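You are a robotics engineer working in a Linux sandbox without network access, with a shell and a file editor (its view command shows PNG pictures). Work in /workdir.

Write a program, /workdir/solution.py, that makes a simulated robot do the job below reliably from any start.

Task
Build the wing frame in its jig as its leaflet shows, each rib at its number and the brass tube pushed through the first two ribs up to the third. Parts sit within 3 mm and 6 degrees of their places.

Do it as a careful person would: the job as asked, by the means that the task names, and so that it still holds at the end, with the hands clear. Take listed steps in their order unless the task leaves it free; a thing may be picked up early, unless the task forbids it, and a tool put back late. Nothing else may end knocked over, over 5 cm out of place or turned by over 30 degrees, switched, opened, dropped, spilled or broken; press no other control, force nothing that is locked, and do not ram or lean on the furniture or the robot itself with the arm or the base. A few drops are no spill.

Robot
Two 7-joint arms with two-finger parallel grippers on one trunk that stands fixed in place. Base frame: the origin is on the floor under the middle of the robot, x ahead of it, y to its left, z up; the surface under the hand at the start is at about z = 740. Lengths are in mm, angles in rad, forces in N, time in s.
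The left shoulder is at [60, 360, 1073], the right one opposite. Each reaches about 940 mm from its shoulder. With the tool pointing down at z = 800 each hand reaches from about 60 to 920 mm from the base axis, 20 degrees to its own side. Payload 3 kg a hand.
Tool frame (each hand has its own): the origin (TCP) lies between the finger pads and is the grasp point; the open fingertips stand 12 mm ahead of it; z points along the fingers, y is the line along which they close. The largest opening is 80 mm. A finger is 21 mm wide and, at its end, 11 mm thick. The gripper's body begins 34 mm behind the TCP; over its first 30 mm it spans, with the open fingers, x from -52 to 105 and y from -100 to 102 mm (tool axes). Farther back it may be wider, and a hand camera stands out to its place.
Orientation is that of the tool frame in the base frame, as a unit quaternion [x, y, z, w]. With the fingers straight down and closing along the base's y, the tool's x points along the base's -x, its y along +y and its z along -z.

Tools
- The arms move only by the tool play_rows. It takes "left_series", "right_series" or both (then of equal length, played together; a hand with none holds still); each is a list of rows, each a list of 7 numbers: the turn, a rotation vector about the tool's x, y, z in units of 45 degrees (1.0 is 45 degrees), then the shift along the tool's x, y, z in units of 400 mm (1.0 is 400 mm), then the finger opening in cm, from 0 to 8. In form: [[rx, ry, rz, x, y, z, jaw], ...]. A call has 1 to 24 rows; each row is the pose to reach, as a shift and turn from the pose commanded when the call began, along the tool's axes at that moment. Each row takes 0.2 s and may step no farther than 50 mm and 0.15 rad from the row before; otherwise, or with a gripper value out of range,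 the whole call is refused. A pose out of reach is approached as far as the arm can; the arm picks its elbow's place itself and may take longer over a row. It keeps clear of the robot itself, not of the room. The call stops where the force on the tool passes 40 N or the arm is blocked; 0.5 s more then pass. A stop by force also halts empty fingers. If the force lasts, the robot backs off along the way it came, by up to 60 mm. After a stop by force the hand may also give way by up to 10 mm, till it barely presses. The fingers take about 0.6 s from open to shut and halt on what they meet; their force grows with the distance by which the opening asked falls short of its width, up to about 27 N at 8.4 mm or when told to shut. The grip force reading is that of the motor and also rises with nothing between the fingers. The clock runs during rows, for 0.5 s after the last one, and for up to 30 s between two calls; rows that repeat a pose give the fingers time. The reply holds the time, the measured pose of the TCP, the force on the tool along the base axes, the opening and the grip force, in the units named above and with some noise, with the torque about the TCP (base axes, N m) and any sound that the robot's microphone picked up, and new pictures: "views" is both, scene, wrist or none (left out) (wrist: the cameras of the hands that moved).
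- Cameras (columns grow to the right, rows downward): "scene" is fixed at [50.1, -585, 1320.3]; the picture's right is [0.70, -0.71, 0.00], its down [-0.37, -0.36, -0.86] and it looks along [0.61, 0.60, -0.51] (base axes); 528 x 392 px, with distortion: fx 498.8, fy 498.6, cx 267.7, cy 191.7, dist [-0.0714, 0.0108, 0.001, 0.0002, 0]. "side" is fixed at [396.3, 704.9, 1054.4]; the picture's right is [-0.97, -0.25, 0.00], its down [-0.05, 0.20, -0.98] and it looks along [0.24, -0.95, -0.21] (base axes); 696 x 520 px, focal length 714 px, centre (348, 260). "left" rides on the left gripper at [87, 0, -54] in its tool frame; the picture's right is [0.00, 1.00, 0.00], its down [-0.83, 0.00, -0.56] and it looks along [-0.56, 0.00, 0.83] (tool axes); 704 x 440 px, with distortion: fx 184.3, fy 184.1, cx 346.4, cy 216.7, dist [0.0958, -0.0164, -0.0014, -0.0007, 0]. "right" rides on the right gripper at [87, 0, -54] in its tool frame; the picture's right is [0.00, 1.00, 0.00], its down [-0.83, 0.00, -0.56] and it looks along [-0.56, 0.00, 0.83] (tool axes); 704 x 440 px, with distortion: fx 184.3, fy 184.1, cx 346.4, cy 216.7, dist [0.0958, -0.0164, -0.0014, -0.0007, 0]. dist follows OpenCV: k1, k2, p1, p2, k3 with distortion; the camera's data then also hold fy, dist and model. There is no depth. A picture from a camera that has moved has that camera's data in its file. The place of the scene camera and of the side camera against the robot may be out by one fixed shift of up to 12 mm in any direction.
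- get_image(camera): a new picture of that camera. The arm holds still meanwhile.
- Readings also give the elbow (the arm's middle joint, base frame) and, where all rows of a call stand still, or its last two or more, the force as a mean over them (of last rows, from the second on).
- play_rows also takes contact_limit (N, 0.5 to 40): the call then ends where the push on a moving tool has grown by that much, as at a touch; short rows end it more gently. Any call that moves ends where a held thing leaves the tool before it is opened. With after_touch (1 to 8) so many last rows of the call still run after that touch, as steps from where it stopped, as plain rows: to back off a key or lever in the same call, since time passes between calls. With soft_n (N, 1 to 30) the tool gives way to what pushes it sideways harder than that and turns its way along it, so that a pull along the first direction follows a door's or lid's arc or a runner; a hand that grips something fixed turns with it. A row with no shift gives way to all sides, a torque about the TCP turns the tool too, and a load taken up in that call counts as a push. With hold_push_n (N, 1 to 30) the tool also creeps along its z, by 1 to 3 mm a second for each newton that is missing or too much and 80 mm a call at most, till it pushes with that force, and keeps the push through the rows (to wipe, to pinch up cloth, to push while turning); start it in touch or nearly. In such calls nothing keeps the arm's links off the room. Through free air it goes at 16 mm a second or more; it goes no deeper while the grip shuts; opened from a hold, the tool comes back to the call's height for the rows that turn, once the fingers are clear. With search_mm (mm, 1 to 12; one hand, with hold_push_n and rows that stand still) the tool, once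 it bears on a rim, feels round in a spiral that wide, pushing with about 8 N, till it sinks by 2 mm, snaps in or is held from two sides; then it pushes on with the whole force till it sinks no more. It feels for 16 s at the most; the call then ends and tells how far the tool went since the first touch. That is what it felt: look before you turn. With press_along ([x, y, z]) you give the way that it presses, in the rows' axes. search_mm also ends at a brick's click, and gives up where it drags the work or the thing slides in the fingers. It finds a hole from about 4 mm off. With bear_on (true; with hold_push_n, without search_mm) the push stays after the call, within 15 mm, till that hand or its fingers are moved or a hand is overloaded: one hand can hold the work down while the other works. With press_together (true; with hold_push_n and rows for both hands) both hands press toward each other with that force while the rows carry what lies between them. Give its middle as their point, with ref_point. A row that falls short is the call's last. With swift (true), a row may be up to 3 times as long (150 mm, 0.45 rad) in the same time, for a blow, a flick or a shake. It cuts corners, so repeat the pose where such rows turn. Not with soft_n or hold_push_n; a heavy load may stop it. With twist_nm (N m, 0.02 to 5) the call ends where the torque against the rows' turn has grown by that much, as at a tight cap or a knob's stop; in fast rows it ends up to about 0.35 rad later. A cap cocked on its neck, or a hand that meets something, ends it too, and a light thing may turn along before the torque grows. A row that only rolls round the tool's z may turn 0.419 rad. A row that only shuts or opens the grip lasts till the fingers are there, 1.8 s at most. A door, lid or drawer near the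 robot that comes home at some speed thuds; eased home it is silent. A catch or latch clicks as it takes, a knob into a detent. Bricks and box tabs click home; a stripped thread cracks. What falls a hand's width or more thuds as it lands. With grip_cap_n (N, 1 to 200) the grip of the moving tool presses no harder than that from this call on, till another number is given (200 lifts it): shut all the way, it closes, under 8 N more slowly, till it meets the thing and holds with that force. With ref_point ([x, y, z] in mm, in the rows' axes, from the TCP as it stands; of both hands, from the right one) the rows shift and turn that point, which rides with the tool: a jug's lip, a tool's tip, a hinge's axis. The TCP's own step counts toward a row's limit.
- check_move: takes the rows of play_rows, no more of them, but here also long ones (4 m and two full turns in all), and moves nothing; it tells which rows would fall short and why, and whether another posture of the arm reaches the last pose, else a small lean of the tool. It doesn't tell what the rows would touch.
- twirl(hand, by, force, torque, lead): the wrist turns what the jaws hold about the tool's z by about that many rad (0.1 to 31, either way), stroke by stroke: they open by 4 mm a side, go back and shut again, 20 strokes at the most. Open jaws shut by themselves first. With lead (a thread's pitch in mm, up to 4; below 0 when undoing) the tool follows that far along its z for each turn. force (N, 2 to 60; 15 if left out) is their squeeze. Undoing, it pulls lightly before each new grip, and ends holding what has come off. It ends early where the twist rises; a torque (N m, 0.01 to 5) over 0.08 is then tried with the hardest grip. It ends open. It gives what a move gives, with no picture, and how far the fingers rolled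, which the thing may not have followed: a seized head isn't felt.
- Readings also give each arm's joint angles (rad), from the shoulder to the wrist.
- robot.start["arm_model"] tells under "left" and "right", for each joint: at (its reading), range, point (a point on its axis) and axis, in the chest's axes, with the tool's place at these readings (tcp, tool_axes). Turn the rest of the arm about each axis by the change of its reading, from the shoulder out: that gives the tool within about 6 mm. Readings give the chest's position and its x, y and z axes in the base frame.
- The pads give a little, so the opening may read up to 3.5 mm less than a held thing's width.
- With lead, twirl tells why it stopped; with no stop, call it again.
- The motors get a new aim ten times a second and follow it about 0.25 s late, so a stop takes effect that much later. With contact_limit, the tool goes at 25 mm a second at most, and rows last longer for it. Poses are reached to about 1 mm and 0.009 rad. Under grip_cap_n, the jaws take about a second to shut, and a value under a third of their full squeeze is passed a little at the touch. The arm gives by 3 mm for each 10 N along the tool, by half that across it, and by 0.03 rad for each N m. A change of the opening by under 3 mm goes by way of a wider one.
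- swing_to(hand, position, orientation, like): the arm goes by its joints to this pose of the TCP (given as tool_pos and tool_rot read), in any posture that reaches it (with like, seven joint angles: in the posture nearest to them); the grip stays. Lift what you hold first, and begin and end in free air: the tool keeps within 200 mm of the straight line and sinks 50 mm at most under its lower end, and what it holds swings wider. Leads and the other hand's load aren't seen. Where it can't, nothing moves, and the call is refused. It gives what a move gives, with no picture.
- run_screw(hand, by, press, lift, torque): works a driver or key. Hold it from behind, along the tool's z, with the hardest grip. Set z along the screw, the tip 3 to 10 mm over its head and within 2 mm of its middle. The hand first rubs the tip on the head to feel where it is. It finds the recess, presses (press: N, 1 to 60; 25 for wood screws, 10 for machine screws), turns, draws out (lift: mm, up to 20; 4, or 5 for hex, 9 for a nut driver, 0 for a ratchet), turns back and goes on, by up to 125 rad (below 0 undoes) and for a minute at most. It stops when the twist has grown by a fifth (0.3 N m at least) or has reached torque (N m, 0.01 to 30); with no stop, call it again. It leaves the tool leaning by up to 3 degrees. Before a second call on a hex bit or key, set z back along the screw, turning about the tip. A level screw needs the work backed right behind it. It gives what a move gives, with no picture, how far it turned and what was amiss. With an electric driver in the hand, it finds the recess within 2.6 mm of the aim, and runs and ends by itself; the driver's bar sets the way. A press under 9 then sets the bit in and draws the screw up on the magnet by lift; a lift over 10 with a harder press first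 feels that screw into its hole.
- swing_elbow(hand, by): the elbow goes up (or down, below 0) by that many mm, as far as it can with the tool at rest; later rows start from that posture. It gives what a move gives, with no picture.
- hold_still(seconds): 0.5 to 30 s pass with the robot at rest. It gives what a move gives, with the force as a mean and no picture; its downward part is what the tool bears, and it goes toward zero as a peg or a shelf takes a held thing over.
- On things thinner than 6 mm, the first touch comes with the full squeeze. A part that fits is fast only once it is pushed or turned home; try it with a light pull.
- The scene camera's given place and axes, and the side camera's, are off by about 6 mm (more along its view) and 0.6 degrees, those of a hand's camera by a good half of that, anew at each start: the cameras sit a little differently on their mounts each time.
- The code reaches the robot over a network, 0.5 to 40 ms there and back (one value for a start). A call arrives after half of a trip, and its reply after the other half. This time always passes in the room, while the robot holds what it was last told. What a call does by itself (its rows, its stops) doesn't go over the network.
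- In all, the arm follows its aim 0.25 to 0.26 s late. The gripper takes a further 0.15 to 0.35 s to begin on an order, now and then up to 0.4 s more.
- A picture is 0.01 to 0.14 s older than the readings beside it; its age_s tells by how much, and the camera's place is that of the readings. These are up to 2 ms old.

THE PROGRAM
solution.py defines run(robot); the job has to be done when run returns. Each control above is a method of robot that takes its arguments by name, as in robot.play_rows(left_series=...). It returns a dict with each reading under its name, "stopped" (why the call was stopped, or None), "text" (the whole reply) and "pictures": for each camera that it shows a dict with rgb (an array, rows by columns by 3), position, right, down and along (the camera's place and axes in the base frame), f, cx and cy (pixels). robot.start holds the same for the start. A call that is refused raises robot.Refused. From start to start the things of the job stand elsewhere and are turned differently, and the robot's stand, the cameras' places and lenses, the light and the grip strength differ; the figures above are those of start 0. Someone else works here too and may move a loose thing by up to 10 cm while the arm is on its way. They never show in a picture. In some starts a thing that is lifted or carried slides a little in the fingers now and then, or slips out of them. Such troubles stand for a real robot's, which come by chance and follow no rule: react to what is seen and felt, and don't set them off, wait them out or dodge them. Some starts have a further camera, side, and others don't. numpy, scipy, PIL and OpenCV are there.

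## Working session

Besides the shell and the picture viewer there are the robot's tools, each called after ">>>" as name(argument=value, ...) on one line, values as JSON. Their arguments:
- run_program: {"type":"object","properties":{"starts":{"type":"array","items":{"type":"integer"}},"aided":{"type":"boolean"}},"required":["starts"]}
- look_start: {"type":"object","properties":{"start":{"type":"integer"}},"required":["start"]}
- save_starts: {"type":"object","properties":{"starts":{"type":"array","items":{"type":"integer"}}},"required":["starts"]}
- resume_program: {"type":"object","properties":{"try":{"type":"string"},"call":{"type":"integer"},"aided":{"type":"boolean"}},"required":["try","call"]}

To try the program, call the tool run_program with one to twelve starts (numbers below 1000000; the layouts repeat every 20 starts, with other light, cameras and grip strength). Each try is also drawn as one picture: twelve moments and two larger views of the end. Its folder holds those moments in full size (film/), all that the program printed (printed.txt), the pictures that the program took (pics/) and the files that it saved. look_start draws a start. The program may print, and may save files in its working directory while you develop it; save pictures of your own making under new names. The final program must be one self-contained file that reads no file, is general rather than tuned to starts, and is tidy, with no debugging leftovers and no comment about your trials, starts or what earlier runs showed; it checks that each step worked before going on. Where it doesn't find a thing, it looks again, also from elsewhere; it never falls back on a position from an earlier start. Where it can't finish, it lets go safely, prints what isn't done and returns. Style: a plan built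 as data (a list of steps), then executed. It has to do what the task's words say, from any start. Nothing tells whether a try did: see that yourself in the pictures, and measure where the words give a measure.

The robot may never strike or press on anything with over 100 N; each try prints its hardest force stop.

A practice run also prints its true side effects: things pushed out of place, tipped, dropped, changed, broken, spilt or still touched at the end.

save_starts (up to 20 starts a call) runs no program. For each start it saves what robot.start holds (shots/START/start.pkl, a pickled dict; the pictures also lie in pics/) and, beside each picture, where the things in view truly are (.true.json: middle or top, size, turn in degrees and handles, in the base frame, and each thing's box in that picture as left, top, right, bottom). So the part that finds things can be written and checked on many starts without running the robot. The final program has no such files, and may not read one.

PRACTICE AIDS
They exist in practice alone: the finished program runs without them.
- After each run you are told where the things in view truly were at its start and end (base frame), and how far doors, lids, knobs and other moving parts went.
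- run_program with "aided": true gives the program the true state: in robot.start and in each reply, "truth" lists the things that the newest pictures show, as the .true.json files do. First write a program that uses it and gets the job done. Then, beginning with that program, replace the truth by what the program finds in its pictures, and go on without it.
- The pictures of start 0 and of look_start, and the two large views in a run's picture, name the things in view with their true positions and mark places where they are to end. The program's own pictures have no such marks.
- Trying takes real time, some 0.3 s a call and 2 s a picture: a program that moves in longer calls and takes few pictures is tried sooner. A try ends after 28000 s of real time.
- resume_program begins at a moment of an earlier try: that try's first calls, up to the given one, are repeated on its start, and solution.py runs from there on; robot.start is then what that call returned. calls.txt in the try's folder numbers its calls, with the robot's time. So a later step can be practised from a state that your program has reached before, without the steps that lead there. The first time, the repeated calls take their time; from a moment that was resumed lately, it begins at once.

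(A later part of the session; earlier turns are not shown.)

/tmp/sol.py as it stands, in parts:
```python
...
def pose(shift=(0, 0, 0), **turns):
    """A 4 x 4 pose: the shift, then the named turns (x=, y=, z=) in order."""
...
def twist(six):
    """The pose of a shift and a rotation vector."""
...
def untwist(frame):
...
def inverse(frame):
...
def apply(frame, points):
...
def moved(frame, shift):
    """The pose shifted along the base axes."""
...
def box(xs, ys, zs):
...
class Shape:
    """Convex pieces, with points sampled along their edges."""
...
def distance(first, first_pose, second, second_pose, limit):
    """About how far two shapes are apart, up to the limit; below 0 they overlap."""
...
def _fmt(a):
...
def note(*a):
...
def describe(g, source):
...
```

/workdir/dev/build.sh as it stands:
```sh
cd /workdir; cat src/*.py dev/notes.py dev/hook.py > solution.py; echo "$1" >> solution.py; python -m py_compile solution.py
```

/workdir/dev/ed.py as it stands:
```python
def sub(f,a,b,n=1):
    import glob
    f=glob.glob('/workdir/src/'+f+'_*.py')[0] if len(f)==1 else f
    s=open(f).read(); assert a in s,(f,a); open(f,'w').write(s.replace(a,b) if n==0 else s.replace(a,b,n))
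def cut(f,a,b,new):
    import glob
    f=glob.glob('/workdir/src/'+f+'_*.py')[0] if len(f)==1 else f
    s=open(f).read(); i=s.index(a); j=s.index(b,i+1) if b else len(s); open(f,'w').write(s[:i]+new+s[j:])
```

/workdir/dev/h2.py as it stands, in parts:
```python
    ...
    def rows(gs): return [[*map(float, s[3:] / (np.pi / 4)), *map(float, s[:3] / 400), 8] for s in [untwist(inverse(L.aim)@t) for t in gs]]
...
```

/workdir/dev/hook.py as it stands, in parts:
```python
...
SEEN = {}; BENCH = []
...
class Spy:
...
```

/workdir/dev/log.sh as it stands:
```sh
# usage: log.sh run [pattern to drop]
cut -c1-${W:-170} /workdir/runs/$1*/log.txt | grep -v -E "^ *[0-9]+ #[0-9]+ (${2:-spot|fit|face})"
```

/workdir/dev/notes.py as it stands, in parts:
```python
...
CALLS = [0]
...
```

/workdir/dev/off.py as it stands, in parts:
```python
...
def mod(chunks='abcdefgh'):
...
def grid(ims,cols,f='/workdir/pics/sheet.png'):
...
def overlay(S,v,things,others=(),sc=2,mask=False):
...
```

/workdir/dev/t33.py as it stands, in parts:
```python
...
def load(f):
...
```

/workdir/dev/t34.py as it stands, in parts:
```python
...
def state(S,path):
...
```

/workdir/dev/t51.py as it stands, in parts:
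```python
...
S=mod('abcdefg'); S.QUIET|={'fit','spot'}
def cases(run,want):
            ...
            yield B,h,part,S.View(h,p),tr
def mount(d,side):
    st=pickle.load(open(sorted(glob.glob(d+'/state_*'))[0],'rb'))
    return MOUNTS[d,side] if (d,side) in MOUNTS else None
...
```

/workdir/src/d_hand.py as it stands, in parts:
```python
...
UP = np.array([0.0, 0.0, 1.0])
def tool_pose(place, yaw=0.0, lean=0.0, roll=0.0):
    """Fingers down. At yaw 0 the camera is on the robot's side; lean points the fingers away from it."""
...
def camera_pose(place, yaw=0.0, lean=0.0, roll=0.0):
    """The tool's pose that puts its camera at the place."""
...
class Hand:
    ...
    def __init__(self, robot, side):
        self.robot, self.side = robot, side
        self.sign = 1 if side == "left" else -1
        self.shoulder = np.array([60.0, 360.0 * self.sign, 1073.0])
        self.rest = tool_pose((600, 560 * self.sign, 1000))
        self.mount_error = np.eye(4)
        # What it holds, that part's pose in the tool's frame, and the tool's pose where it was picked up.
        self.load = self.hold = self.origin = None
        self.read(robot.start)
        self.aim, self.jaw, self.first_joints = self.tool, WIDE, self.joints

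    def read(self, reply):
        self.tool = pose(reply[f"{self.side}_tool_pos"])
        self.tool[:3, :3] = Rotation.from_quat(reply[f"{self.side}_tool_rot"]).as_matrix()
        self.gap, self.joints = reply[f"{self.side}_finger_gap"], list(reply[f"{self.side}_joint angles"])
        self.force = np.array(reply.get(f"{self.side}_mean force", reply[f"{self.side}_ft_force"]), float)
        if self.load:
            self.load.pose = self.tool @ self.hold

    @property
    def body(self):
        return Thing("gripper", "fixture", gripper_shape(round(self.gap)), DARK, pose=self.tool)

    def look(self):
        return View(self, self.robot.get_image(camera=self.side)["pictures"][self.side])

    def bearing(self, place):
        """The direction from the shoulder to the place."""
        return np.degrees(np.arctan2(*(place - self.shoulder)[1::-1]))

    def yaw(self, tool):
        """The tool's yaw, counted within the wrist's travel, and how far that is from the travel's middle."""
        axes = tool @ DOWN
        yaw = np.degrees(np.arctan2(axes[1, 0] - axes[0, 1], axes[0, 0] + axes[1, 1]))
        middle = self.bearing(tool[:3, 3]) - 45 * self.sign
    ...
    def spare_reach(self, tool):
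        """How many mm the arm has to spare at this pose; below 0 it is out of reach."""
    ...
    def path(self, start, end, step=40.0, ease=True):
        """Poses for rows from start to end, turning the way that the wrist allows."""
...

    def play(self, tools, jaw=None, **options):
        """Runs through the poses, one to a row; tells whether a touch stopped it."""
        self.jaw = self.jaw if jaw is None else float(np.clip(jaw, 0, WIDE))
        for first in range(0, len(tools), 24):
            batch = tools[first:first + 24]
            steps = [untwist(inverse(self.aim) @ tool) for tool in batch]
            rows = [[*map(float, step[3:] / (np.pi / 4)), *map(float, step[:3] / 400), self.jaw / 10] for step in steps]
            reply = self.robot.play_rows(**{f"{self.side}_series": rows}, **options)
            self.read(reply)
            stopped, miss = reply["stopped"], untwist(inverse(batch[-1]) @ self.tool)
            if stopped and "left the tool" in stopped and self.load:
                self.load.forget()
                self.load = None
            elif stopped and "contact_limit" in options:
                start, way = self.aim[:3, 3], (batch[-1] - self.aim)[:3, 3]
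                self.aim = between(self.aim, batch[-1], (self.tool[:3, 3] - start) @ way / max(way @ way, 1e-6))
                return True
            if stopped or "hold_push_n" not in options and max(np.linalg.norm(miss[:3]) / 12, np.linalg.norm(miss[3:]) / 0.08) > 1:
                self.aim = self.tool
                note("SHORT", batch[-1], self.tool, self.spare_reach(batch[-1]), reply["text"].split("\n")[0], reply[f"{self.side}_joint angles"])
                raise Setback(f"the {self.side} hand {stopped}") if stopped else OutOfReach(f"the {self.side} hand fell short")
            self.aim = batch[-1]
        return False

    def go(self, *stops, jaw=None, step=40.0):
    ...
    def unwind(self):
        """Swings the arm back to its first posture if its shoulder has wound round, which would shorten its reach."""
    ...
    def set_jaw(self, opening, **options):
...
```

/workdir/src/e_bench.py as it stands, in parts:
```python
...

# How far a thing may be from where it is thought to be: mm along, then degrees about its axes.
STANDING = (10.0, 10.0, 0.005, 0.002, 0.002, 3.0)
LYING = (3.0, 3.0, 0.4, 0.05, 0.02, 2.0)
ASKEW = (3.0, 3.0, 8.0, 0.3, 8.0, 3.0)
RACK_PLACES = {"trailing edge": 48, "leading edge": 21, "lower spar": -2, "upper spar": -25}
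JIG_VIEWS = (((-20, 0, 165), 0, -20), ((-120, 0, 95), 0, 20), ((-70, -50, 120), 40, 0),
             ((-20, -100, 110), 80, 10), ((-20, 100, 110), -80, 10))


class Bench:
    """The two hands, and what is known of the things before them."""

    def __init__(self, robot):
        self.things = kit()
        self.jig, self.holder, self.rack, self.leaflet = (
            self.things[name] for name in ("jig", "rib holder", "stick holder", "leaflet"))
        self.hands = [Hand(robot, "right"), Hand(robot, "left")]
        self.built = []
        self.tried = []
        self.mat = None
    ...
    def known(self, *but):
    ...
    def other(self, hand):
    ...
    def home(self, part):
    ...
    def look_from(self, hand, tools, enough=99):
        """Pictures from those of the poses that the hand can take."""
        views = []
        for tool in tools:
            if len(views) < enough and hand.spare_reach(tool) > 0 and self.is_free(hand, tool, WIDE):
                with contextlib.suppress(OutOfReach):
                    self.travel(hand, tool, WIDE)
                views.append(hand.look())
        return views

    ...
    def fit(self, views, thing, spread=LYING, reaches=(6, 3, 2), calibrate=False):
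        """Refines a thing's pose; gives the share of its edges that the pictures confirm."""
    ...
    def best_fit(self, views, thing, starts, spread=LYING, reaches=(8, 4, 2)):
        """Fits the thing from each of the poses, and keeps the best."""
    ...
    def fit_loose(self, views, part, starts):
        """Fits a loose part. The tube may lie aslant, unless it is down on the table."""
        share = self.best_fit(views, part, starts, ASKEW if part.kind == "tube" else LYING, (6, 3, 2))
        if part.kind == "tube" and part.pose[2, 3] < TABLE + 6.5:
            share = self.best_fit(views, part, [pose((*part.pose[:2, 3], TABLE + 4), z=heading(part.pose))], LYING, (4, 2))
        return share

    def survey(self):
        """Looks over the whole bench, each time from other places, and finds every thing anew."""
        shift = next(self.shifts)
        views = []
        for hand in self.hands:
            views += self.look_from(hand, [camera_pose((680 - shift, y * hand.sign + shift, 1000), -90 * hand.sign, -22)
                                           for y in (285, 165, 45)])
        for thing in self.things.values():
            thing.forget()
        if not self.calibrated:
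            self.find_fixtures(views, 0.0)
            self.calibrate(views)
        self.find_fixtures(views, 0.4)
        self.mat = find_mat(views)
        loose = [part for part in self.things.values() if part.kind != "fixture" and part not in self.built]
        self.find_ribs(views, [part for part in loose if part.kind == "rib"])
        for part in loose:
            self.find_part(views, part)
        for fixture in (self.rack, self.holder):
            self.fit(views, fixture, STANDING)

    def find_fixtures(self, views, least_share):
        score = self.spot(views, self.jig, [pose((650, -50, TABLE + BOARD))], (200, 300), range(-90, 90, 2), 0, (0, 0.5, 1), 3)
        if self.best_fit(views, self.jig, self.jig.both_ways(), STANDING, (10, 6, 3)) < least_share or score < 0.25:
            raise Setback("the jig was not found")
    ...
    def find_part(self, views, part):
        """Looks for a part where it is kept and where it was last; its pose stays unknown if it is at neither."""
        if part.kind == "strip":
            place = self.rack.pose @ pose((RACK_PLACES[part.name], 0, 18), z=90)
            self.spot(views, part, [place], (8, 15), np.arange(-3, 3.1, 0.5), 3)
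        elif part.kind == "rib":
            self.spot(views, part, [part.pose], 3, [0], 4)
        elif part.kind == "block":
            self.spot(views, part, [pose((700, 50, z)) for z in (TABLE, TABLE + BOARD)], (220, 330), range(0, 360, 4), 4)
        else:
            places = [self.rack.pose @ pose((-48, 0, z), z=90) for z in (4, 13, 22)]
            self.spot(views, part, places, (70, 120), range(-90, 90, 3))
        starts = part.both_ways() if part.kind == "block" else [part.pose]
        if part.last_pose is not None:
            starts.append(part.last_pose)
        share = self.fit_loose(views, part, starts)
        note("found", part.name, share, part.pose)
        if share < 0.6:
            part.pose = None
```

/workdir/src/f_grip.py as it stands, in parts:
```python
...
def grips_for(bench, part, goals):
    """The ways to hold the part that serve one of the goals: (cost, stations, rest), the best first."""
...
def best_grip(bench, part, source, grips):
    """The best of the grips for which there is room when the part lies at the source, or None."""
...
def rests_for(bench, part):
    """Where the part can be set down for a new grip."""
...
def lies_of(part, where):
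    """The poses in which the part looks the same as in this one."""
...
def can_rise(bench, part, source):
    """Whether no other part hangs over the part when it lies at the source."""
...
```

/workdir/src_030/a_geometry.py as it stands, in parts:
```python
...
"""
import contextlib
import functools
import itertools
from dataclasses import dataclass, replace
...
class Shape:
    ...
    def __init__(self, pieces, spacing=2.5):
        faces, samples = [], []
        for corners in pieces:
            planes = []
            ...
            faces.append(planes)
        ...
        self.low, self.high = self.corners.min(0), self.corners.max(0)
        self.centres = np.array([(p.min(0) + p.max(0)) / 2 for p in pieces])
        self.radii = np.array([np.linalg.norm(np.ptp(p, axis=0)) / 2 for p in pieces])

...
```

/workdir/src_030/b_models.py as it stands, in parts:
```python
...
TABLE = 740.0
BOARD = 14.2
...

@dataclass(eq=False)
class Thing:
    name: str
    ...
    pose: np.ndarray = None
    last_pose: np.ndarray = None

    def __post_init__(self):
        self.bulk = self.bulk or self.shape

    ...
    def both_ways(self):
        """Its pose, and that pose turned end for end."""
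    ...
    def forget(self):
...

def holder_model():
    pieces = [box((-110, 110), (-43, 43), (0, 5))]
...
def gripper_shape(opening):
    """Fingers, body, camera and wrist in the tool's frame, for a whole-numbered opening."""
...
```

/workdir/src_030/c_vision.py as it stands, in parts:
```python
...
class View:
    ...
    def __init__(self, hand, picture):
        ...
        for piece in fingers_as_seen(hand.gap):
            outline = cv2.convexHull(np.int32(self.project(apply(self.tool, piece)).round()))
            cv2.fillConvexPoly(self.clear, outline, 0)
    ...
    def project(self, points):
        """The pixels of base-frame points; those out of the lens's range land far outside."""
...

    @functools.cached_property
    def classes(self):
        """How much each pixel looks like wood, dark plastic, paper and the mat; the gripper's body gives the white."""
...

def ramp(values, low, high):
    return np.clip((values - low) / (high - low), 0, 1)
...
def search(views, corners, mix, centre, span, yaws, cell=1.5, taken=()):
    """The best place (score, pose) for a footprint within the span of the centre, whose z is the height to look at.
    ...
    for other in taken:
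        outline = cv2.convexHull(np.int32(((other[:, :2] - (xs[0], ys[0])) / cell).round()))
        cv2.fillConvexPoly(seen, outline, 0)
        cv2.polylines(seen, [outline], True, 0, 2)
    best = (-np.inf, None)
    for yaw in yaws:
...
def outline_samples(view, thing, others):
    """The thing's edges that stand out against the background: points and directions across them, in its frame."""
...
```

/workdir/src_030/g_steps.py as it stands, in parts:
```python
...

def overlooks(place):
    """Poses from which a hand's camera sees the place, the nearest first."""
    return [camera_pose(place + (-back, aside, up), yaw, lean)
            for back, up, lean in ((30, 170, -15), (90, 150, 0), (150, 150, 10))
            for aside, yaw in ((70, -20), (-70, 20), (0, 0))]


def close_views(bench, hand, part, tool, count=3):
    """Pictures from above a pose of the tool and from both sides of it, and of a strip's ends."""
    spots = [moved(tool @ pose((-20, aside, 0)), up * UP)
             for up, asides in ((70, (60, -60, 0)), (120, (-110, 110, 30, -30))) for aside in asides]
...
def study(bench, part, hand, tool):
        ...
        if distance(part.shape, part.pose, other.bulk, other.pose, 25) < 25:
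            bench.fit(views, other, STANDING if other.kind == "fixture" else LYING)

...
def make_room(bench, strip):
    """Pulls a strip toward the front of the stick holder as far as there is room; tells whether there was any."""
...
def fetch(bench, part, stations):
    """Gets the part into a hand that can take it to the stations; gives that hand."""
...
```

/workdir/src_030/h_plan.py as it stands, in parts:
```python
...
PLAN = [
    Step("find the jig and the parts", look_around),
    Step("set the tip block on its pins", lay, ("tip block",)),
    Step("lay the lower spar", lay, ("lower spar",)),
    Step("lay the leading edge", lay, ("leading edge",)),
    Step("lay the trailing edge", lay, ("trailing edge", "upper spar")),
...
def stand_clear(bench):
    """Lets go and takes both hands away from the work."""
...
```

```bash
cd /workdir/dev; python - <<'EOF'
s=open('t51.py').read()
s=s[:s.index('def mount(')]+'''def mount(d,side): return S.twist(np.array([86.7,0,-53.45,-0.4675,-0.468,1.5195]))
if __name__=='__main__':
    for run in sorted(os.listdir('/workdir/runs')):
        if run[:3] not in ('027','028','030'): continue
        for B,h,part,v,tr in cases(run,sys.argv[1]):
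            seen=S.replace(part); sh=S.fit([v],seen,eval(sys.argv[2]),B.known(part),(9,6,3,2))
            d=S.inverse(part.pose)@seen.pose; gx=S.inverse(h.hold)[0,3]
            zs=[S.apply(d,(x,0,0))[2] for x in (part.shape.low[0],0,gx,part.shape.high[0])]
            print(run,part.name,'z%.0f'%S.inverse(h.hold)[2,3],'share %.2f n%d'%(sh,len(S.outline_samples(v,seen,B.known(part))[0])),'dx %.1f'%d[0,3],'z low/mid/grip/high',np.round(zs,1),'true mid',tr[2])
'''
open('t51.py','w').write(s)
EOF
python t51.py 'HOLD tube' '(0.5,0.3,3,0.2,5,0.2)'; python t51.py 'HOLD (lead|upper)' '(0.5,0.3,3,0.2,3,0.2)'
```

```text
027_start33 tube z9 share 0.86 n72 dx 0.0 z low/mid/grip/high [-1.6 -0.9 -0.6 -0.1] true mid 0.05
027_start34 tube z2 share 0.91 n65 dx 0.6 z low/mid/grip/high [0.7 0.6 0.6 0.5] true mid 0.53
027_start5 tube z2 share 0.90 n67 dx 0.5 z low/mid/grip/high [ 0.2 -0.1 -0.3 -0.5] true mid -0.23
028_start52 tube z2 share 0.79 n64 dx -0.0 z low/mid/grip/high [-1.8 -0.5 -0.   0.8] true mid 0.01
028_start60 tube z2 share 0.92 n62 dx 0.7 z low/mid/grip/high [1.2 0.6 0.4 0.1] true mid 0.26
028_start61 tube z9 share 0.85 n29 dx -0.0 z low/mid/grip/high [0.  0.  0.1 0.1] true mid -0.83
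030_start70 tube z1 share 0.84 n70 dx 0.0 z low/mid/grip/high [-1.1 -0.3 -0.   0.5] true mid 0.5
030_start73 tube z9 share 0.90 n67 dx 0.3 z low/mid/grip/high [-1.  -0.5 -0.3  0. ] true mid 0.27
030_start74 tube z2 share 0.87 n66 dx 0.5 z low/mid/grip/high [-2.7 -1.  -0.4  0.7] true mid -1.43
030_start74 tube z2 share 0.91 n61 dx 0.5 z low/mid/grip/high [-0.2  0.1  0.2  0.3] true mid -0.47
030_start76 tube z10 share 0.93 n75 dx 0.4 z low/mid/grip/high [-0.9 -0.7 -0.7 -0.6] true mid 0.11
030_start76 tube z8 share 0.91 n70 dx 0.6 z low/mid/grip/high [-9.4 -3.9 -1.9  1.5] true mid -3.43
030_start76 tube z9 share 0.93 n70 dx 0.4 z low/mid/grip/high [-9.9 -3.6 -1.3  2.8] true mid -2.67
030_start76 tube z9 share 0.93 n70 dx 0.6 z low/mid/grip/high [-5.7 -2.4 -1.3  0.8] true mid -2.14
030_start79 tube z2 share 0.90 n60 dx 0.1 z low/mid/grip/high [ 0.4  0.2  0.1 -0. ] true mid 0.86
027_start33 leading edge z10 share 0.91 n67 dx -0.2 z low/mid/grip/high [-0.9  0.9  0.2  2.8] true mid 0.48
027_start33 upper spar z9 share 0.82 n31 dx -0.5 z low/mid/grip/high [-1.5 -0.2 -0.7  1.1] true mid -1.01
027_start34 leading edge z9 share 0.85 n70 dx 0.4 z low/mid/grip/high [0.8 1.  0.9 1.2] true mid 0.75
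027_start34 upper spar z9 share 0.94 n74 dx -0.0 z low/mid/grip/high [ 0.3 -2.  -0.5 -4.2] true mid 0.17
027_start36 leading edge z9 share 0.91 n58 dx 0.3 z low/mid/grip/high [-0.1  0.9  0.5  1.9] true mid 0.47
027_start36 upper spar z9 share 0.85 n28 dx 0.0 z low/mid/grip/high [-0.3  0.1 -0.   0.5] true mid -0.18
027_start41 leading edge z9 share 0.92 n59 dx -0.0 z low/mid/grip/high [0.8 0.8 0.8 0.9] true mid 0.97
027_start5 leading edge z9 share 0.81 n54 dx 0.0 z low/mid/grip/high [-1.2 -0.2 -0.3  0.7] true mid 1.2
027_start5 upper spar z10 share 0.88 n44 dx 0.0 z low/mid/grip/high [-0.1 -0.6 -0.9 -1.2] true mid 0.79
028_start52 leading edge z10 share 0.92 n69 dx 0.2 z low/mid/grip/high [0.  0.8 0.5 1.5] true mid 0.23
028_start52 upper spar z10 share 0.87 n66 dx -0.0 z low/mid/grip/high [-0.9 -1.2 -1.  -1.5] true mid -0.05
028_start56 leading edge z10 share 0.92 n66 dx 0.7 z low/mid/grip/high [1.3 1.  1.1 0.6] true mid 0.52
028_start60 leading edge z10 share 0.93 n67 dx 0.5 z low/mid/grip/high [-0.1  0.4  0.2  1. ] true mid 0.82
028_start60 upper spar z10 share 0.87 n45 dx 0.0 z low/mid/grip/high [-1.8 -1.3 -1.  -0.8] true mid -0.05
028_start61 leading edge z10 share 0.90 n54 dx -0.2 z low/mid/grip/high [0.3 1.3 0.9 2.4] true mid -0.45
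028_start61 upper spar z9 share 0.82 n23 dx -0.0 z low/mid/grip/high [-0.3  0.5  0.2  1.3] true mid -0.11
030_start68 leading edge z10 share 0.91 n53 dx 0.7 z low/mid/grip/high [-0.1 -0.5 -0.3 -1. ] true mid 0.25
030_start68 upper spar z10 share 0.85 n28 dx 0.1 z low/mid/grip/high [-1.8 -0.7 -1.1  0.4] true mid -0.01
030_start70 leading edge z10 share 0.81 n79 dx 0.4 z low/mid/grip/high [ 3.2 -0.9  0.7 -5. ] true mid -2.52
030_start70 upper spar z9 share 0.94 n74 dx -0.0 z low/mid/grip/high [ 0.8 -3.3 -0.6 -7.4] true mid -0.38
030_start73 leading edge z9 share 0.93 n64 dx -0.7 z low/mid/grip/high [-0.4  0.1 -0.1  0.5] true mid 0.15
030_start73 upper spar z10 share 0.86 n32 dx -0.4 z low/mid/grip/high [-0.8 -0.8 -0.8 -0.8] true mid -0.55
030_start74 leading edge z10 share 0.93 n65 dx 0.1 z low/mid/grip/high [-1.3  0.1 -0.4  1.5] true mid 0.29
030_start74 upper spar z10 share 0.92 n58 dx -0.0 z low/mid/grip/high [-1.5 -1.7 -1.6 -1.9] true mid -1.71
030_start76 leading edge z10 share 0.93 n66 dx -0.2 z low/mid/grip/high [ 4.5 -0.7  1.2 -6. ] true mid -2.61
030_start76 upper spar z10 share 0.85 n29 dx -0.0 z low/mid/grip/high [-1.2  0.  -0.4  1.2] true mid -1.44
030_start79 leading edge z10 share 0.91 n56 dx -0.1 z low/mid/grip/high [-0.1  0.5  0.3  1.2] true mid -0.07
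030_start79 upper spar z10 share 0.88 n53 dx 0.0 z low/mid/grip/high [ 0.  -2.  -0.7 -4.1] true mid -0.97
```

```bash
cd /workdir/dev; cat > t52.py <<'EOF'
from t34 import *
S=mod('abcdefg')
B=state(S,'030_start68/state_715.pkl'); t=B.things['tube']; t.pose=S.pose((718.14,-86.94,761.42),z=89.8,y=0.2)
print(S._fmt(B.rack.pose), S._fmt(S.inverse(B.rack.pose)@t.pose))
st=[B.home(t)@S.pose((o,0,0)) for o in (42,96)]
print([S._fmt(r) for r in S.rests_for(B,t)])
direct=S.grips_for(B,t,[(0,st,None)])
for r in S.rests_for(B,t):
    print([ (g and S.describe(g,l)) for l in S.lies_of(t,r) for g in [S.best_grip(B,t,l,direct)]])
for l in S.lies_of(t,t.pose):
  print(S.can_rise(B,t,l))
  for al in (-18,-8,0,8,18,24,30,40):
    print(al,[round(S.distance(S.gripper_shape(10),l@S.tool_pose((al,0,z)),B.rack.bulk,B.rack.pose,5),1) for z in (2,5,9)])
EOF
python t52.py
```

```text
[765.57 -101.51 740.00 | -0.00 -0.00 0.08] [-47.41 14.64 21.42 | 0.00 0.20 89.72]
[]
True
-18 [np.float64(5.0), np.float64(5.0), np.float64(5.0)]
-8 [np.float64(5.0), np.float64(5.0), np.float64(5.0)]
0 [np.float64(4.7), np.float64(5.0), np.float64(5.0)]
8 [np.float64(-2.1), np.float64(-2.1), np.float64(-2.1)]
18 [np.float64(-5.8), np.float64(-3.7), np.float64(-3.2)]
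24 [np.float64(-5.9), np.float64(-3.7), np.float64(-3.2)]
30 [np.float64(-5.8), np.float64(-3.7), np.float64(-3.2)]
40 [np.float64(4.0), np.float64(4.1), np.float64(4.1)]
True
-18 [np.float64(-5.8), np.float64(-3.7), np.float64(-3.2)]
-8 [np.float64(-2.1), np.float64(-2.1), np.float64(-2.1)]
0 [np.float64(4.7), np.float64(5.0), np.float64(5.0)]
8 [np.float64(5.0), np.float64(5.0), np.float64(5.0)]
18 [np.float64(5.0), np.float64(5.0), np.float64(5.0)]
24 [np.float64(5.0), np.float64(5.0), np.float64(5.0)]
30 [np.float64(4.3), np.float64(5.0), np.float64(5.0)]
40 [np.float64(-4.8), np.float64(-3.4), np.float64(-2.9)]
```

```bash
cd /workdir; cat > dev/x2.py <<'EOF'
def run(robot):
    bench = Bench(Spy(robot)); BENCH.append(bench)
    note(robot.start["arm_model"]["left"])
    r = robot.check_move(left_series=[[0, 0, 0, 0, 0, 0.1, 8], [0, 2, 0, -2, 0, 0, 8]]); note({k: v for k, v in r.items() if k != "pictures"})
    for h in bench.hands: h.go(h.rest)
    for h in bench.hands:
        for place in ((520, 0, 960),):
            for roll, yaw, lean in itertools.product((45, 90), (0, 180), (-24, 0, 24)):
                t = pose(place, x=-roll * h.sign) @ tool_pose((0, 0, 0), yaw, lean)
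                back = t @ pose((0, 0, -80))
                try:
                    h.go(back); h.go(t); ok = "OK"
                except Setback as e: ok = str(e)
                note("POSE", h.side, place, roll, yaw, lean, ok, "%.0f" % h.spare_reach(t), h.joints)
                try: h.go(back, h.rest)
                except Setback as e:
                    note("back failed", e); h.go(h.rest)
                h.unwind()
EOF
sh dev/build.sh "$(cat dev/x2.py)"
```

```text
(no output)
```

>>> run_program(starts=[0], aided=true)

```text
start 0: the program crashed; ended at 0 s after 0 calls; force stops 0; side effects: none; picture: runs/032_start0/film.png
truly, at the start (base frame, mm): wing jig middle [575.0, -191.0, 763.0], turned -83.0 degrees; first rib middle [638.0, 94.0, 762.0], turned -6.0 degrees; second rib middle [733.0, 83.0, 762.0], turned -6.0 degrees; third rib middle [574.0, 97.0, 762.0], turned -6.0 degrees; fourth rib middle [669.0, 85.0, 762.0], turned -6.0 degrees; fifth rib middle [542.0, 96.0, 762.0], turned -6.0 degrees; sixth rib middle [701.0, 78.0, 762.0], turned -6.0 degrees; seventh rib middle [605.0, 86.0, 762.0], turned -6.0 degrees; spruce spar middle [750.0, -170.0, 761.0], turned -90.0 degrees; spruce spar middle [773.0, -170.0, 761.0], turned -90.0 degrees; balsa leading edge middle [796.0, -170.0, 763.0], turned -90.0 degrees; balsa trailing edge middle [823.0, -170.0, 761.0], turned -90.0 degrees; brass joiner tube middle [727.0, -170.0, 762.0], turned -90.0 degrees; balsa tip block middle [796.0, 156.0, 750.0], turned 8.0 degrees; rib holder middle [637.0, 80.0, 749.0], turned -6.0 degrees; brass nose weight middle [530.0, -470.0, 752.0], turned -90.0 degrees
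truly, at the end (base frame, mm): wing jig middle [575.0, -191.0, 763.0], turned -83.0 degrees; first rib middle [638.0, 94.0, 762.0], turned -6.0 degrees; second rib middle [733.0, 83.0, 762.0], turned -6.0 degrees; third rib middle [574.0, 97.0, 762.0], turned -6.0 degrees; fourth rib middle [669.0, 85.0, 762.0], turned -6.0 degrees; fifth rib middle [542.0, 96.0, 762.0], turned -6.0 degrees; sixth rib middle [701.0, 78.0, 762.0], turned -6.0 degrees; seventh rib middle [605.0, 86.0, 762.0], turned -6.0 degrees; spruce spar middle [750.0, -170.0, 761.0], turned -90.0 degrees; spruce spar middle [773.0, -170.0, 761.0], turned -90.0 degrees; balsa leading edge middle [796.0, -170.0, 763.0], turned -90.0 degrees; balsa trailing edge middle [823.0, -170.0, 761.0], turned -90.0 degrees; brass joiner tube middle [727.0, -170.0, 762.0], turned -90.0 degrees; balsa tip block middle [796.0, 156.0, 750.0], turned 8.0 degrees; rib holder middle [637.0, 80.0, 749.0], turned -6.0 degrees; brass nose weight middle [530.0, -470.0, 752.0], turned -90.0 degrees
Traceback (most recent call last):
  File "solution.py", line 1678, in run
    note(robot.start["arm_model"]["left"])
    ~~~~^^^^^^^^^^^^^^^^^^^^^^^^^^^^^^^^^^
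  File "solution.py", line 1595, in note
    if a[0] not in QUIET:
       ^^^^^^^^^^^^^^^^^
TypeError: unhashable type: 'dict'
```

```bash
cd /workdir; W=1500 sh dev/log.sh 032_start0 'xxx' | head -3;  W=200 sh dev/log.sh 032_start0 'xxx' | tail -n +3
```

```text
(no output)
```

```bash
cd /workdir; sed -i 's/if a\[0\] not in QUIET/if str(a[0]) not in QUIET/' dev/notes.py; sh dev/build.sh "$(cat dev/x2.py)"
```

```text
(no output)
```

>>> run_program(starts=[0], aided=true)

```text
start 0: the program ran to its end; ended at 485 s after 129 calls; force stops 0; side effects: none; picture: runs/033_start0/film.png
truly, at the start (base frame, mm): wing jig middle [575.0, -191.0, 763.0], turned -83.0 degrees; first rib middle [638.0, 94.0, 762.0], turned -6.0 degrees; second rib middle [733.0, 83.0, 762.0], turned -6.0 degrees; third rib middle [574.0, 97.0, 762.0], turned -6.0 degrees; fourth rib middle [669.0, 85.0, 762.0], turned -6.0 degrees; fifth rib middle [542.0, 96.0, 762.0], turned -6.0 degrees; sixth rib middle [701.0, 78.0, 762.0], turned -6.0 degrees; seventh rib middle [605.0, 86.0, 762.0], turned -6.0 degrees; spruce spar middle [750.0, -170.0, 761.0], turned -90.0 degrees; spruce spar middle [773.0, -170.0, 761.0], turned -90.0 degrees; balsa leading edge middle [796.0, -170.0, 763.0], turned -90.0 degrees; balsa trailing edge middle [823.0, -170.0, 761.0], turned -90.0 degrees; brass joiner tube middle [727.0, -170.0, 762.0], turned -90.0 degrees; balsa tip block middle [796.0, 156.0, 750.0], turned 8.0 degrees; rib holder middle [637.0, 80.0, 749.0], turned -6.0 degrees; brass nose weight middle [530.0, -470.0, 752.0], turned -90.0 degrees
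truly, at the end (base frame, mm): wing jig middle [575.0, -191.0, 763.0], turned -83.0 degrees; first rib middle [638.0, 94.0, 762.0], turned -6.0 degrees; second rib middle [733.0, 83.0, 762.0], turned -6.0 degrees; third rib middle [574.0, 97.0, 762.0], turned -6.0 degrees; fourth rib middle [669.0, 85.0, 762.0], turned -6.0 degrees; fifth rib middle [542.0, 96.0, 762.0], turned -6.0 degrees; sixth rib middle [701.0, 78.0, 762.0], turned -6.0 degrees; seventh rib middle [605.0, 86.0, 762.0], turned -6.0 degrees; spruce spar middle [750.0, -170.0, 761.0], turned -90.0 degrees; spruce spar middle [773.0, -170.0, 761.0], turned -90.0 degrees; balsa leading edge middle [796.0, -170.0, 763.0], turned -90.0 degrees; balsa trailing edge middle [823.0, -170.0, 761.0], turned -90.0 degrees; brass joiner tube middle [727.0, -170.0, 762.0], turned -90.0 degrees; balsa tip block middle [796.0, 156.0, 750.0], turned 8.0 degrees; green outer wing middle [530.0, -613.0, 763.0], turned -90.0 degrees; blue canopy middle [659.0, -545.0, 751.0], turned -90.0 degrees
truly, parts that move: brown mailer lid turns from 90 (shut) to 0 (open) degrees: -0 at the start, -0 to -0 on the way, -0 at the end; brown mailer tuck flap turns from 90 (shut) to 0 (open) degrees: -0 at the start, -0 to -0 on the way, -0 at the end; brown mailer right lid wing turns from 90 (shut) to 0 (open) degrees: 0 at the start, 0 to 0 on the way, 0 at the end
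```

```bash
cd /workdir; W=1200 sh dev/log.sh 033_start0 'xxx' | head -2;  W=200 sh dev/log.sh 033_start0 'xxx' | tail -n +3
```

```text
   1 #0 {'at': [0.21101, 0.0918, 0.13614, 2.19126, -0.01641, 0.85957, 0.35762], 'range': [[-2.86234, 2.86234], [-1.72788, 1.72788], [-2.86234, 2.86234], [0.10472, 3.03687], [-2.86234, 2.86234], [-0.57596, 3.12414], [-3.64774, 2.07694]], 'point': [[60.0, 360.0, 0.0], [60.0, 360.0, 0.0], [88.3, 353.9, 314.7], [165.5, 325.9, 307.2], [489.0, 206.6, 119.0], [489.0, 206.6, 119.0], [571.4, 175.8, 12.0]], 'axis': [[0.0, 0.0, -1.0], [0.2095, 0.9778, 0.0], [-0.0896, 0.0192, -0.9958], [0.3398, 0.9404, -0.0124], [-0.7096, 0.265, 0.6528], [0.3498, 0.9368, 0.0], [0.0001, 0.0, 1.0]], 'slides': [False, False, False, False, False, False, False], 'tcp': [571.4, 175.8, -88.0], 'tool_axes': [[-1.0, -0.0002, 0.0001], [-0.0002, 1.0, 0.0], [-0.0001, 0.0, -1.0]]}
   2 #0 {'stopped': None, 'text': 'left hand would fall short: row 2 (row 2: the arm is stretched; short by 615.0 mm and 1.204 rad; no clear posture reaches the last pose from here)', 'left hand would fall short': 'row 2 (row 2: the arm is stretched; short by 615.0 mm and 1.204 rad; no clear posture reaches the last pose from here)', 'truth': [{'name': 'wing jig', 'centre': [575.0, -191.0, 763.0], 'size': [374.0, 192.0, 47.0], 'yaw': -83.0, 'tilt': 0, 'foot_top_z': [740.0, 787.0]}, {'name': 'first rib', 'centre': [638.0, 94.0, 762.0], 'size': [4.0, 132.0, 20.0], 'yaw': -6.0, 'tilt': 0, 'foot_top_z': [752.0, 772.0]}, {'name': 'second rib', 'centre': [733.0, 83.0, 762.0], 'size': [4.0, 124.0, 20.0], 'yaw': -6.0, 'tilt': 0, 'foot_top_z': [752.0, 772.0]}, {'name': 'third rib', 'centre': [574.0, 97.0, 762.0], 'size': [4.0, 116.0, 20.0], 'yaw': -6.0, 'tilt': 0, 'foot_top_z': [752.0, 772.0]}, {'name': 'fourth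 rib', 'centre': [669.0, 85.0, 762.0], 'size': [4.0, 108.0, 20.0], 'yaw': -6.0, 'tilt': 0, 'foot_top_z': [752.0, 772.0]}, {'name': 'fifth rib', 'centre': [542.0, 96.0, 762.0], 'size': [4.0, 100.0, 20.0], 'yaw': -6.0, 'tilt': 0, 'foot_top_z': [752.0, 772.0]}, {'name': 'sixth rib', 'cen
   7 #4 POSE right (520 0 960) 45 0 -24 OK 210 (0.19 0.35 0.28 2.01 0.88 1.12 -0.26)
  13 #8 POSE right (520 0 960) 45 0 0 OK 164 (0.28 0.18 0.29 2.25 1.24 0.63 -0.46)
  18 #12 POSE right (520 0 960) 45 0 24 OK 117 (0.45 0.17 0.27 2.25 2.10 0.23 -1.15)
  25 #17 POSE right (520 0 960) 45 180 -24 OK 117 (0.42 0.32 -0.02 2.38 -0.99 -0.55 -1.47)
  35 #23 POSE right (520 0 960) 45 180 0 OK 164 (1.04 0.20 -0.49 2.24 1.35 0.75 -3.63)
  45 #30 POSE right (520 0 960) 45 180 24 OK 164 (0.47 0.34 -0.03 1.99 0.97 1.19 -3.44)
  52 #35 POSE right (520 0 960) 90 0 -24 OK 219 (-0.01 0.57 0.34 2.00 1.36 1.50 -0.95)
  58 #39 POSE right (520 0 960) 90 0 0 OK 155 (0.05 0.39 0.31 2.27 1.82 1.31 -1.13)
  63 #43 POSE right (520 0 960) 90 0 24 OK 113 (0.20 0.27 0.27 2.44 2.39 1.19 -1.33)
  70 #47 SHORT [487.99 -75.36 960.19 | -90.42 0.00 -24.73] [505.20 -149.80 968.50 | -104.69 0.02 -48.13] 47.88 time: 176.4 (1.65 -1.72 -1.83 2.60 -2.86 0.47 -0.53)
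  70 #47 POSE right (520 0 960) 90 180 -24 the right hand fell short 113 (1.65 -1.72 -1.83 2.60 -2.86 0.47 -0.53)
  71 #48 SHORT [506.33 -154.71 966.71 | -105.09 0.00 -50.15] [504.60 -143.10 969.00 | -103.65 0.00 -45.50] 21.68 time: 177.5 (1.68 -1.72 -1.84 2.57 -2.86 0.42 -0.54)
  71 #48 back failed the right hand fell short
  81 #54 POSE right (520 0 960) 90 180 0 OK 155 (2.45 -1.55 -1.96 1.81 -2.51 -0.52 -0.79)
  82 #55 stopped stopped in row 6 (right hand): the arm was blocked; the commanded pose is now the measured one
  82 #55 SHORT [538.20 -189.23 969.10 | -110.48 0.00 -40.96] [519.60 -45.80 959.60 | -90.34 0.56 -2.35] 35.94 time: 203.3 (2.35 -1.57 -1.93 1.85 -2.65 -0.56 -0.67)
  82 #55 back failed the right hand stopped in row 6 (right hand): the arm was blocked; the commanded pose is now the measured one
  93 #62 POSE right (520 0 960) 90 180 24 OK 108 (2.25 -1.62 -1.76 2.10 -0.00 0.78 -3.33)
 102 #67 POSE left (520 0 960) 45 0 -24 OK 210 (0.20 0.35 0.27 2.00 0.89 1.12 -0.26)
 109 #71 POSE left (520 0 960) 45 0 0 OK 164 (0.29 0.18 0.29 2.25 1.23 0.63 -0.45)
 115 #75 POSE left (520 0 960) 45 0 24 OK 117 (0.45 0.17 0.27 2.25 2.07 0.23 -1.13)
 123 #80 POSE left (520 0 960) 45 180 -24 OK 117 (0.43 0.32 -0.03 2.38 -0.98 -0.56 -1.47)
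 134 #86 POSE left (520 0 960) 45 180 0 OK 164 (1.14 0.22 -0.61 2.24 1.38 0.78 -3.65)
 145 #93 POSE left (520 0 960) 45 180 24 OK 164 (0.50 0.35 -0.07 1.99 0.98 1.20 -3.45)
 152 #98 POSE left (520 0 960) 90 0 -24 OK 219 (0.02 0.56 0.30 2.00 1.37 1.52 -0.96)
 158 #102 POSE left (520 0 960) 90 0 0 OK 155 (0.08 0.39 0.28 2.26 1.83 1.32 -1.13)
 163 #106 POSE left (520 0 960) 90 0 24 OK 113 (0.22 0.27 0.25 2.44 2.39 1.20 -1.32)
 169 #110 SHORT [487.99 75.36 960.19 | 90.42 -0.00 24.73] [505.50 150.60 966.90 | 104.90 0.28 48.19] 47.87 time: 416.0 (1.65 -1.73 -1.84 2.60 -2.86 0.47 -0.54)
 169 #110 POSE left (520 0 960) 90 180 -24 the left hand fell short 113 (1.65 -1.73 -1.84 2.60 -2.86 0.47 -0.54)
 171 #112 SHORT [581.13 478.37 993.29 | 164.91 0.00 153.85] [602.60 461.10 990.10 | 165.37 0.78 149.50] 168.82 time: 422.5 (1.63 -1.33 -1.38 2.18 -1.52 1.61 0.16)
 171 #112 back failed the left hand fell short
 178 #117 POSE left (520 0 960) 90 180 0 OK 155 (2.46 -1.54 -1.96 1.81 -2.51 -0.53 -0.79)
 179 #118 SHORT [538.20 189.23 969.10 | 110.48 0.00 40.96] [520.30 67.50 961.60 | 90.97 -0.02 2.27] 35.94 time: 441.5 (2.29 -1.61 -1.86 1.84 -2.87 -0.57 -0.47)
 179 #118 back failed the left hand fell short
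 189 #125 POSE left (520 0 960) 90 180 24 OK 108 (2.25 -1.62 -1.76 2.11 0.00 0.77 -3.34)
```

```bash
cd /workdir/dev; cat > e3.py <<'EOF'
from ed import *
sub('a','import contextlib\n','import contextlib\nimport copy\n')
# ---- models
sub('b','''@dataclass(eq=False)
class Thing:''','''# How far a thing may be from where it is thought to be: mm along, then degrees about its axes.
STANDING = (10.0, 10.0, 0.005, 0.002, 0.002, 3.0)
LYING = (3.0, 3.0, 0.4, 0.05, 0.02, 2.0)
ASLANT = (3.0, 3.0, 8.0, 0.3, 8.0, 3.0)
TUMBLED = (5.0, 5.0, 5.0, 12.0, 6.0, 6.0)
SLACK = {"fixture": STANDING, "tube": ASLANT}


@dataclass(eq=False)
class Thing:''')
sub('b','''    last_pose: np.ndarray = None

''','''    last_pose: np.ndarray = None
    tumbled: bool = False

''')
sub('b','''    @property
    def middle(self):
        return apply(self.pose, (self.bulk.low + self.bulk.high) / 2)
''','''    @property
    def middle(self):
        return apply(self.pose, self.bulk.middle)

    @property
    def slack(self):
        return SLACK.get(self.kind, TUMBLED if self.tumbled else LYING)
''')
sub('a','''        self.centres = np.array(''','''        self.middle = (self.low + self.high) / 2
        self.centres = np.array(''')
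sub('b','''def holder_model():''','''def jig_rims():
    """The edges of the jig's board, which are of bare wood."""
    return [Shape([box(np.multiply(xs, side), np.multiply(ys, side), (-BOARD, 0))])
            for xs, ys in (((91, 96), (-187, 187)), ((-96, 96), (182, 187))) for side in (-1, 1)]


def holder_model():''')
# ---- vision
cut('c','            outline = cv2.convexHull(np.int32(self.project','    @property','''            blank_out(self.clear, self.project(apply(self.tool, piece)), 1 if hand.gap < 40 else 12)

''')
sub('c','''    @functools.cached_property
    def classes''','''    def without(self, outlines):
        """This view with the outlines, each a set of base-frame points, blanked out."""
        view = copy.copy(self)
        view.clear = self.clear.copy()
        for points in outlines:
            blank_out(view.clear, self.project(points), 3)
        return view

    @functools.cached_property
    def classes''')
sub('c','''def ramp(''','''def blank_out(image, pixels, border):
    outline = cv2.convexHull(np.int32(pixels.round()))
    cv2.fillConvexPoly(image, outline, 0)
    cv2.polylines(image, [outline], True, 0, border)


def ramp(''')
cut('c','        outline = cv2.convexHull(np.int32(((other','    best = (-np.inf','''        blank_out(seen, (other[:, :2] - (xs[0], ys[0])) / cell, 2)
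''')
# ---- hand
sub('d','''                self.load.forget()
                self.load = None
''','''                self.load.forget()
                self.load.tumbled, self.load = True, None
''')
sub('d','''    def play(self, tools, jaw=None, **options):''','''    def rows(self, tools):
        steps = [untwist(inverse(self.aim) @ tool) for tool in tools]
        return {f"{self.side}_series": [[*map(float, step[3:] / (np.pi / 4)), *map(float, step[:3] / 400), self.jaw / 10]
                                        for step in steps]}

    def can_go(self, *stops):
        """Asks the robot whether the arm would get through these poses."""
        legs = [self.path(start, end, ease=False) for start, end in zip((self.aim, *stops), stops)]
        tools = [tool for leg in legs for tool in leg[::-(len(leg) * len(legs) // 24 + 1)][::-1]]
        reply = self.robot.check_move(**self.rows(tools))
        note("can_go", self.side, reply["text"])
        return f"{self.side} hand would fall short" not in reply

    def play(self, tools, jaw=None, **options):''')
cut('d','''            steps = [untwist(inverse(self.aim) @ tool) for tool in batch]''','            self.read(reply)','''            reply = self.robot.play_rows(**self.rows(batch), **options)
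''')
sub('d',"# What it holds, that part's pose in the tool's frame, and the tool's pose where it was picked up.","# What it holds, that part's pose in the tool's frame, and its pose where it was picked up.")
# ---- bench
cut('e','# How far a thing may be from','RACK_PLACES','')
sub('e','''

class Bench:''','''

def overlooks(place):
    """Poses from which a hand's camera sees the place, the nearest first."""
    return [camera_pose(place + (-back, aside, up), yaw, lean)
            for back, up, lean in ((30, 170, -15), (90, 150, 0), (150, 150, 10))
            for aside, yaw in ((70, -20), (-70, 20), (0, 0))]


class Bench:''')
cut('g','def overlooks(','def close_views(','')
sub('e','''            if len(views) < enough and hand.spare_reach''','''            if len(views) < enough and not hand.load and hand.spare_reach''')
sub('e','''starts, ASKEW if part.kind == "tube" else LYING, (6, 3, 2))''','''starts, part.slack, (6, 3, 2))''')
sub('e','''        for part in loose:
            self.find_part(views, part)
        for fixture in (self.rack, self.holder):
            self.fit(views, fixture, STANDING)
''','''        for part in loose:
            self.find_part(views, part)
        for fixture in (self.rack, self.holder):
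            self.fit(views, fixture, STANDING)
        for part in loose:
            if part.pose is None:
                self.hunt(views, part)
''')
sub('e','''        """Looks for a part where it is kept and where it was last; its pose stays unknown if it is at neither."""
''','''        """Looks for a part where it is kept and where it was last; its pose stays unknown if it is at neither."""
        if part.tumbled:
            part.pose = None
            return
''')
sub('e','''        if share < 0.6:
            part.pose = None
''','''        if share < 0.6:
            part.pose = None

    def look_round(self, place):
        """Close pictures of a place from several sides."""
        hand = max(self.hands, key=lambda hand: hand.spare_reach(camera_pose(place)))
        ring = [camera_pose((place[0] + x, place[1] + y, 905), yaw, lean) for x, y, yaw, lean in (
            (-80, 0, 0, -5), (-15, -80, 30, -15), (0, 0, 0, -20), (-15, 80, -30, -15), (70, 0, -90 * hand.sign, -20))]
        return self.look_from(hand, ring + overlooks(place), 5)

    def sightings(self, views, part, centre, span, dismissed):
        """The poses, one for each way up and each height, in which the part best matches wood that nothing explains."""
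        outlines = [apply(thing.pose, thing.shape.points) for thing in self.known(part, self.jig, self.holder, self.rack)]
        views = [view.without(outlines + [apply(self.jig.pose, rim.points) for rim in jig_rims()] + dismissed) for view in views]
        found = []
        for roll, level in itertools.product((0,) if part.kind == "tube" else (0, 90, 180, 270), range(4, 60, 12)):
            lying = pose(x=roll) @ pose(-part.shape.middle)
            score, place = search(views, apply(lying, part.shape.corners), (1, 0, 0), (*centre[:2], TABLE + level), span,
                                  range(0, 360, 2 if part.kind == "strip" else 4), 2.0)
            found.append((score, place @ lying))
        found.sort(key=lambda item: -item[0])
        note("sightings", [item[0] for item in found[:4]], found[0][1])
        return [place for _, place in found]

    def hunt(self, views, part):
        """Looks for a part that has strayed. It may lie any way up, on the mat or across other things."""
        centre = self.jig.middle if part.last_pose is None else apply(part.last_pose, part.shape.middle)
        part.tumbled, dismissed = True, []
        for span in (120, 300, 300):
            rough = self.sightings(views, part, centre, span, dismissed)[0]
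            near = self.look_round(apply(rough, part.shape.middle))
            starts = []
            for part.pose in self.sightings(near + views, part, apply(rough, part.shape.middle), 40, dismissed)[:8]:
                starts += part.both_ways()
            dump(self, part, views, near, rough)
            share = self.best_fit(near + views, part, starts, part.slack, (10, 6, 3, 2))
            note("hunted", part.name, share, part.middle, part.pose)
            if share > 0.6:
                return
            part.pose = None
            dismissed.append(apply(rough, part.shape.points))
''')
sub('g','''STANDING if other.kind == "fixture" else LYING)''','''other.slack)''')
EOF
PYTHONPATH=. python e3.py; cat >> notes.py <<'EOF'
def dump(bench, part, views, near, rough):
    import pickle
    if not os.path.exists("log.txt") or os.getcwd().endswith("/dev"): return
    vs = lambda l: [dict({k: v for k, v in w.__dict__.items() if k not in ("hand", "classes", "rgb")}, rgb=w.rgb.astype(np.uint8), side=w.hand.side) for w in l]
    pickle.dump(dict(part=part.name, last=part.last_pose, rough=rough, views=vs(views), near=vs(near), truth=SEEN.get(part.name), mat=bench.mat,
                     poses={n: t.pose for n, t in bench.things.items()}, built=[t.name for t in bench.built], tumbled=[t.name for t in bench.things.values() if t.tumbled],
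                     hands=[dict(aim=h.aim, tool=h.tool, gap=h.gap, jaw=h.jaw, mount_error=h.mount_error, hold=None, origin=None, load=None) for h in bench.hands]), open("hunt_%d.pkl" % CALLS[0], "wb"))
import os
EOF
cat > x3.py <<'EOF'
import random
DROP = "DROPLIST".split(",")
def main(bench):
    rnd = random.Random(int(bench.jig.pose[0, 3] * 1000))
    for step in PLAN[1:-1]:
        part = bench.things[step.arguments[0]]
        if part.name not in DROP and part.kind not in DROP:
            if part.kind != "tube" and not (part.name == "upper spar"):
                try: step.action(bench, *step.arguments)
                except Setback as e: note("SETBACK", e); stand_clear(bench)
            continue
        try:
            if len(step.arguments) > 1: make_room(bench, bench.things[step.arguments[1]])
            goal = bench.home(part) @ pose((96 * (part.kind == "tube"), 0, 0))
            hand = fetch(bench, part, [goal])
            up = moved(hand.aim, max(0, 835 - hand.aim[2, 3]) * UP); over = goal @ inverse(hand.hold); over[2, 3] = 835
            tools = hand.path(hand.aim, up) + hand.path(up, over); k = rnd.randrange(2, len(tools))
            hand.play(tools[:k]); hand.load = None; part.forget(); part.tumbled = True
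            hand.set_jaw(hand.gap + 4); note("DROPPED", part.name, part.last_pose)
            hand.go(moved(hand.aim, 40 * UP))
            stand_clear(bench); bench.survey()
        except Exception as e:
            note("SETBACK", e, traceback.format_exc()); stand_clear(bench)
EOF
cd ..; sh dev/build.sh "$(sed 's/DROPLIST/rib,tube,upper spar/' dev/x3.py)"; cd dev; cat > t53.py <<'EOF'
from t34 import *
S=mod('abcdefg'); S.QUIET|={'fit','spot'}; S.dump=lambda *a:None
B=state(S,'028_start56/state_589.pkl')
for h in B.hands: h.load=None; h.gap=80
vs=[v for v in views(S,'/workdir/runs/028_start56',{h.side:h for h in B.hands}) if 640<int(v.name.split('_')[0])<665]
B.look_round=lambda p:vs[-2:]
p=B.things['rib 6']; p.pose=S.pose((693,-78,815),z=62); p.forget()
t=time.time(); B.hunt(vs[:-2],p); print(time.time()-t)
grid([overlay(S,v,[p],B.known(p),sc=1) for v in vs[-4:]],2)
EOF
python t53.py
```

```text
  10 #0 sightings (0.94 0.87 0.84 0.83) [731.31 2.01 756.00 | -90.00 0.00 92.00]
  14 #0 sightings (0.95 0.88 0.84 0.83) [731.31 2.01 756.00 | -90.00 0.00 92.00]
  23 #0 hunted rib 6 0.97 (721.20 21.95 757.92) [730.78 1.75 754.87 | -70.91 0.78 89.96]
16.316641330718994
```

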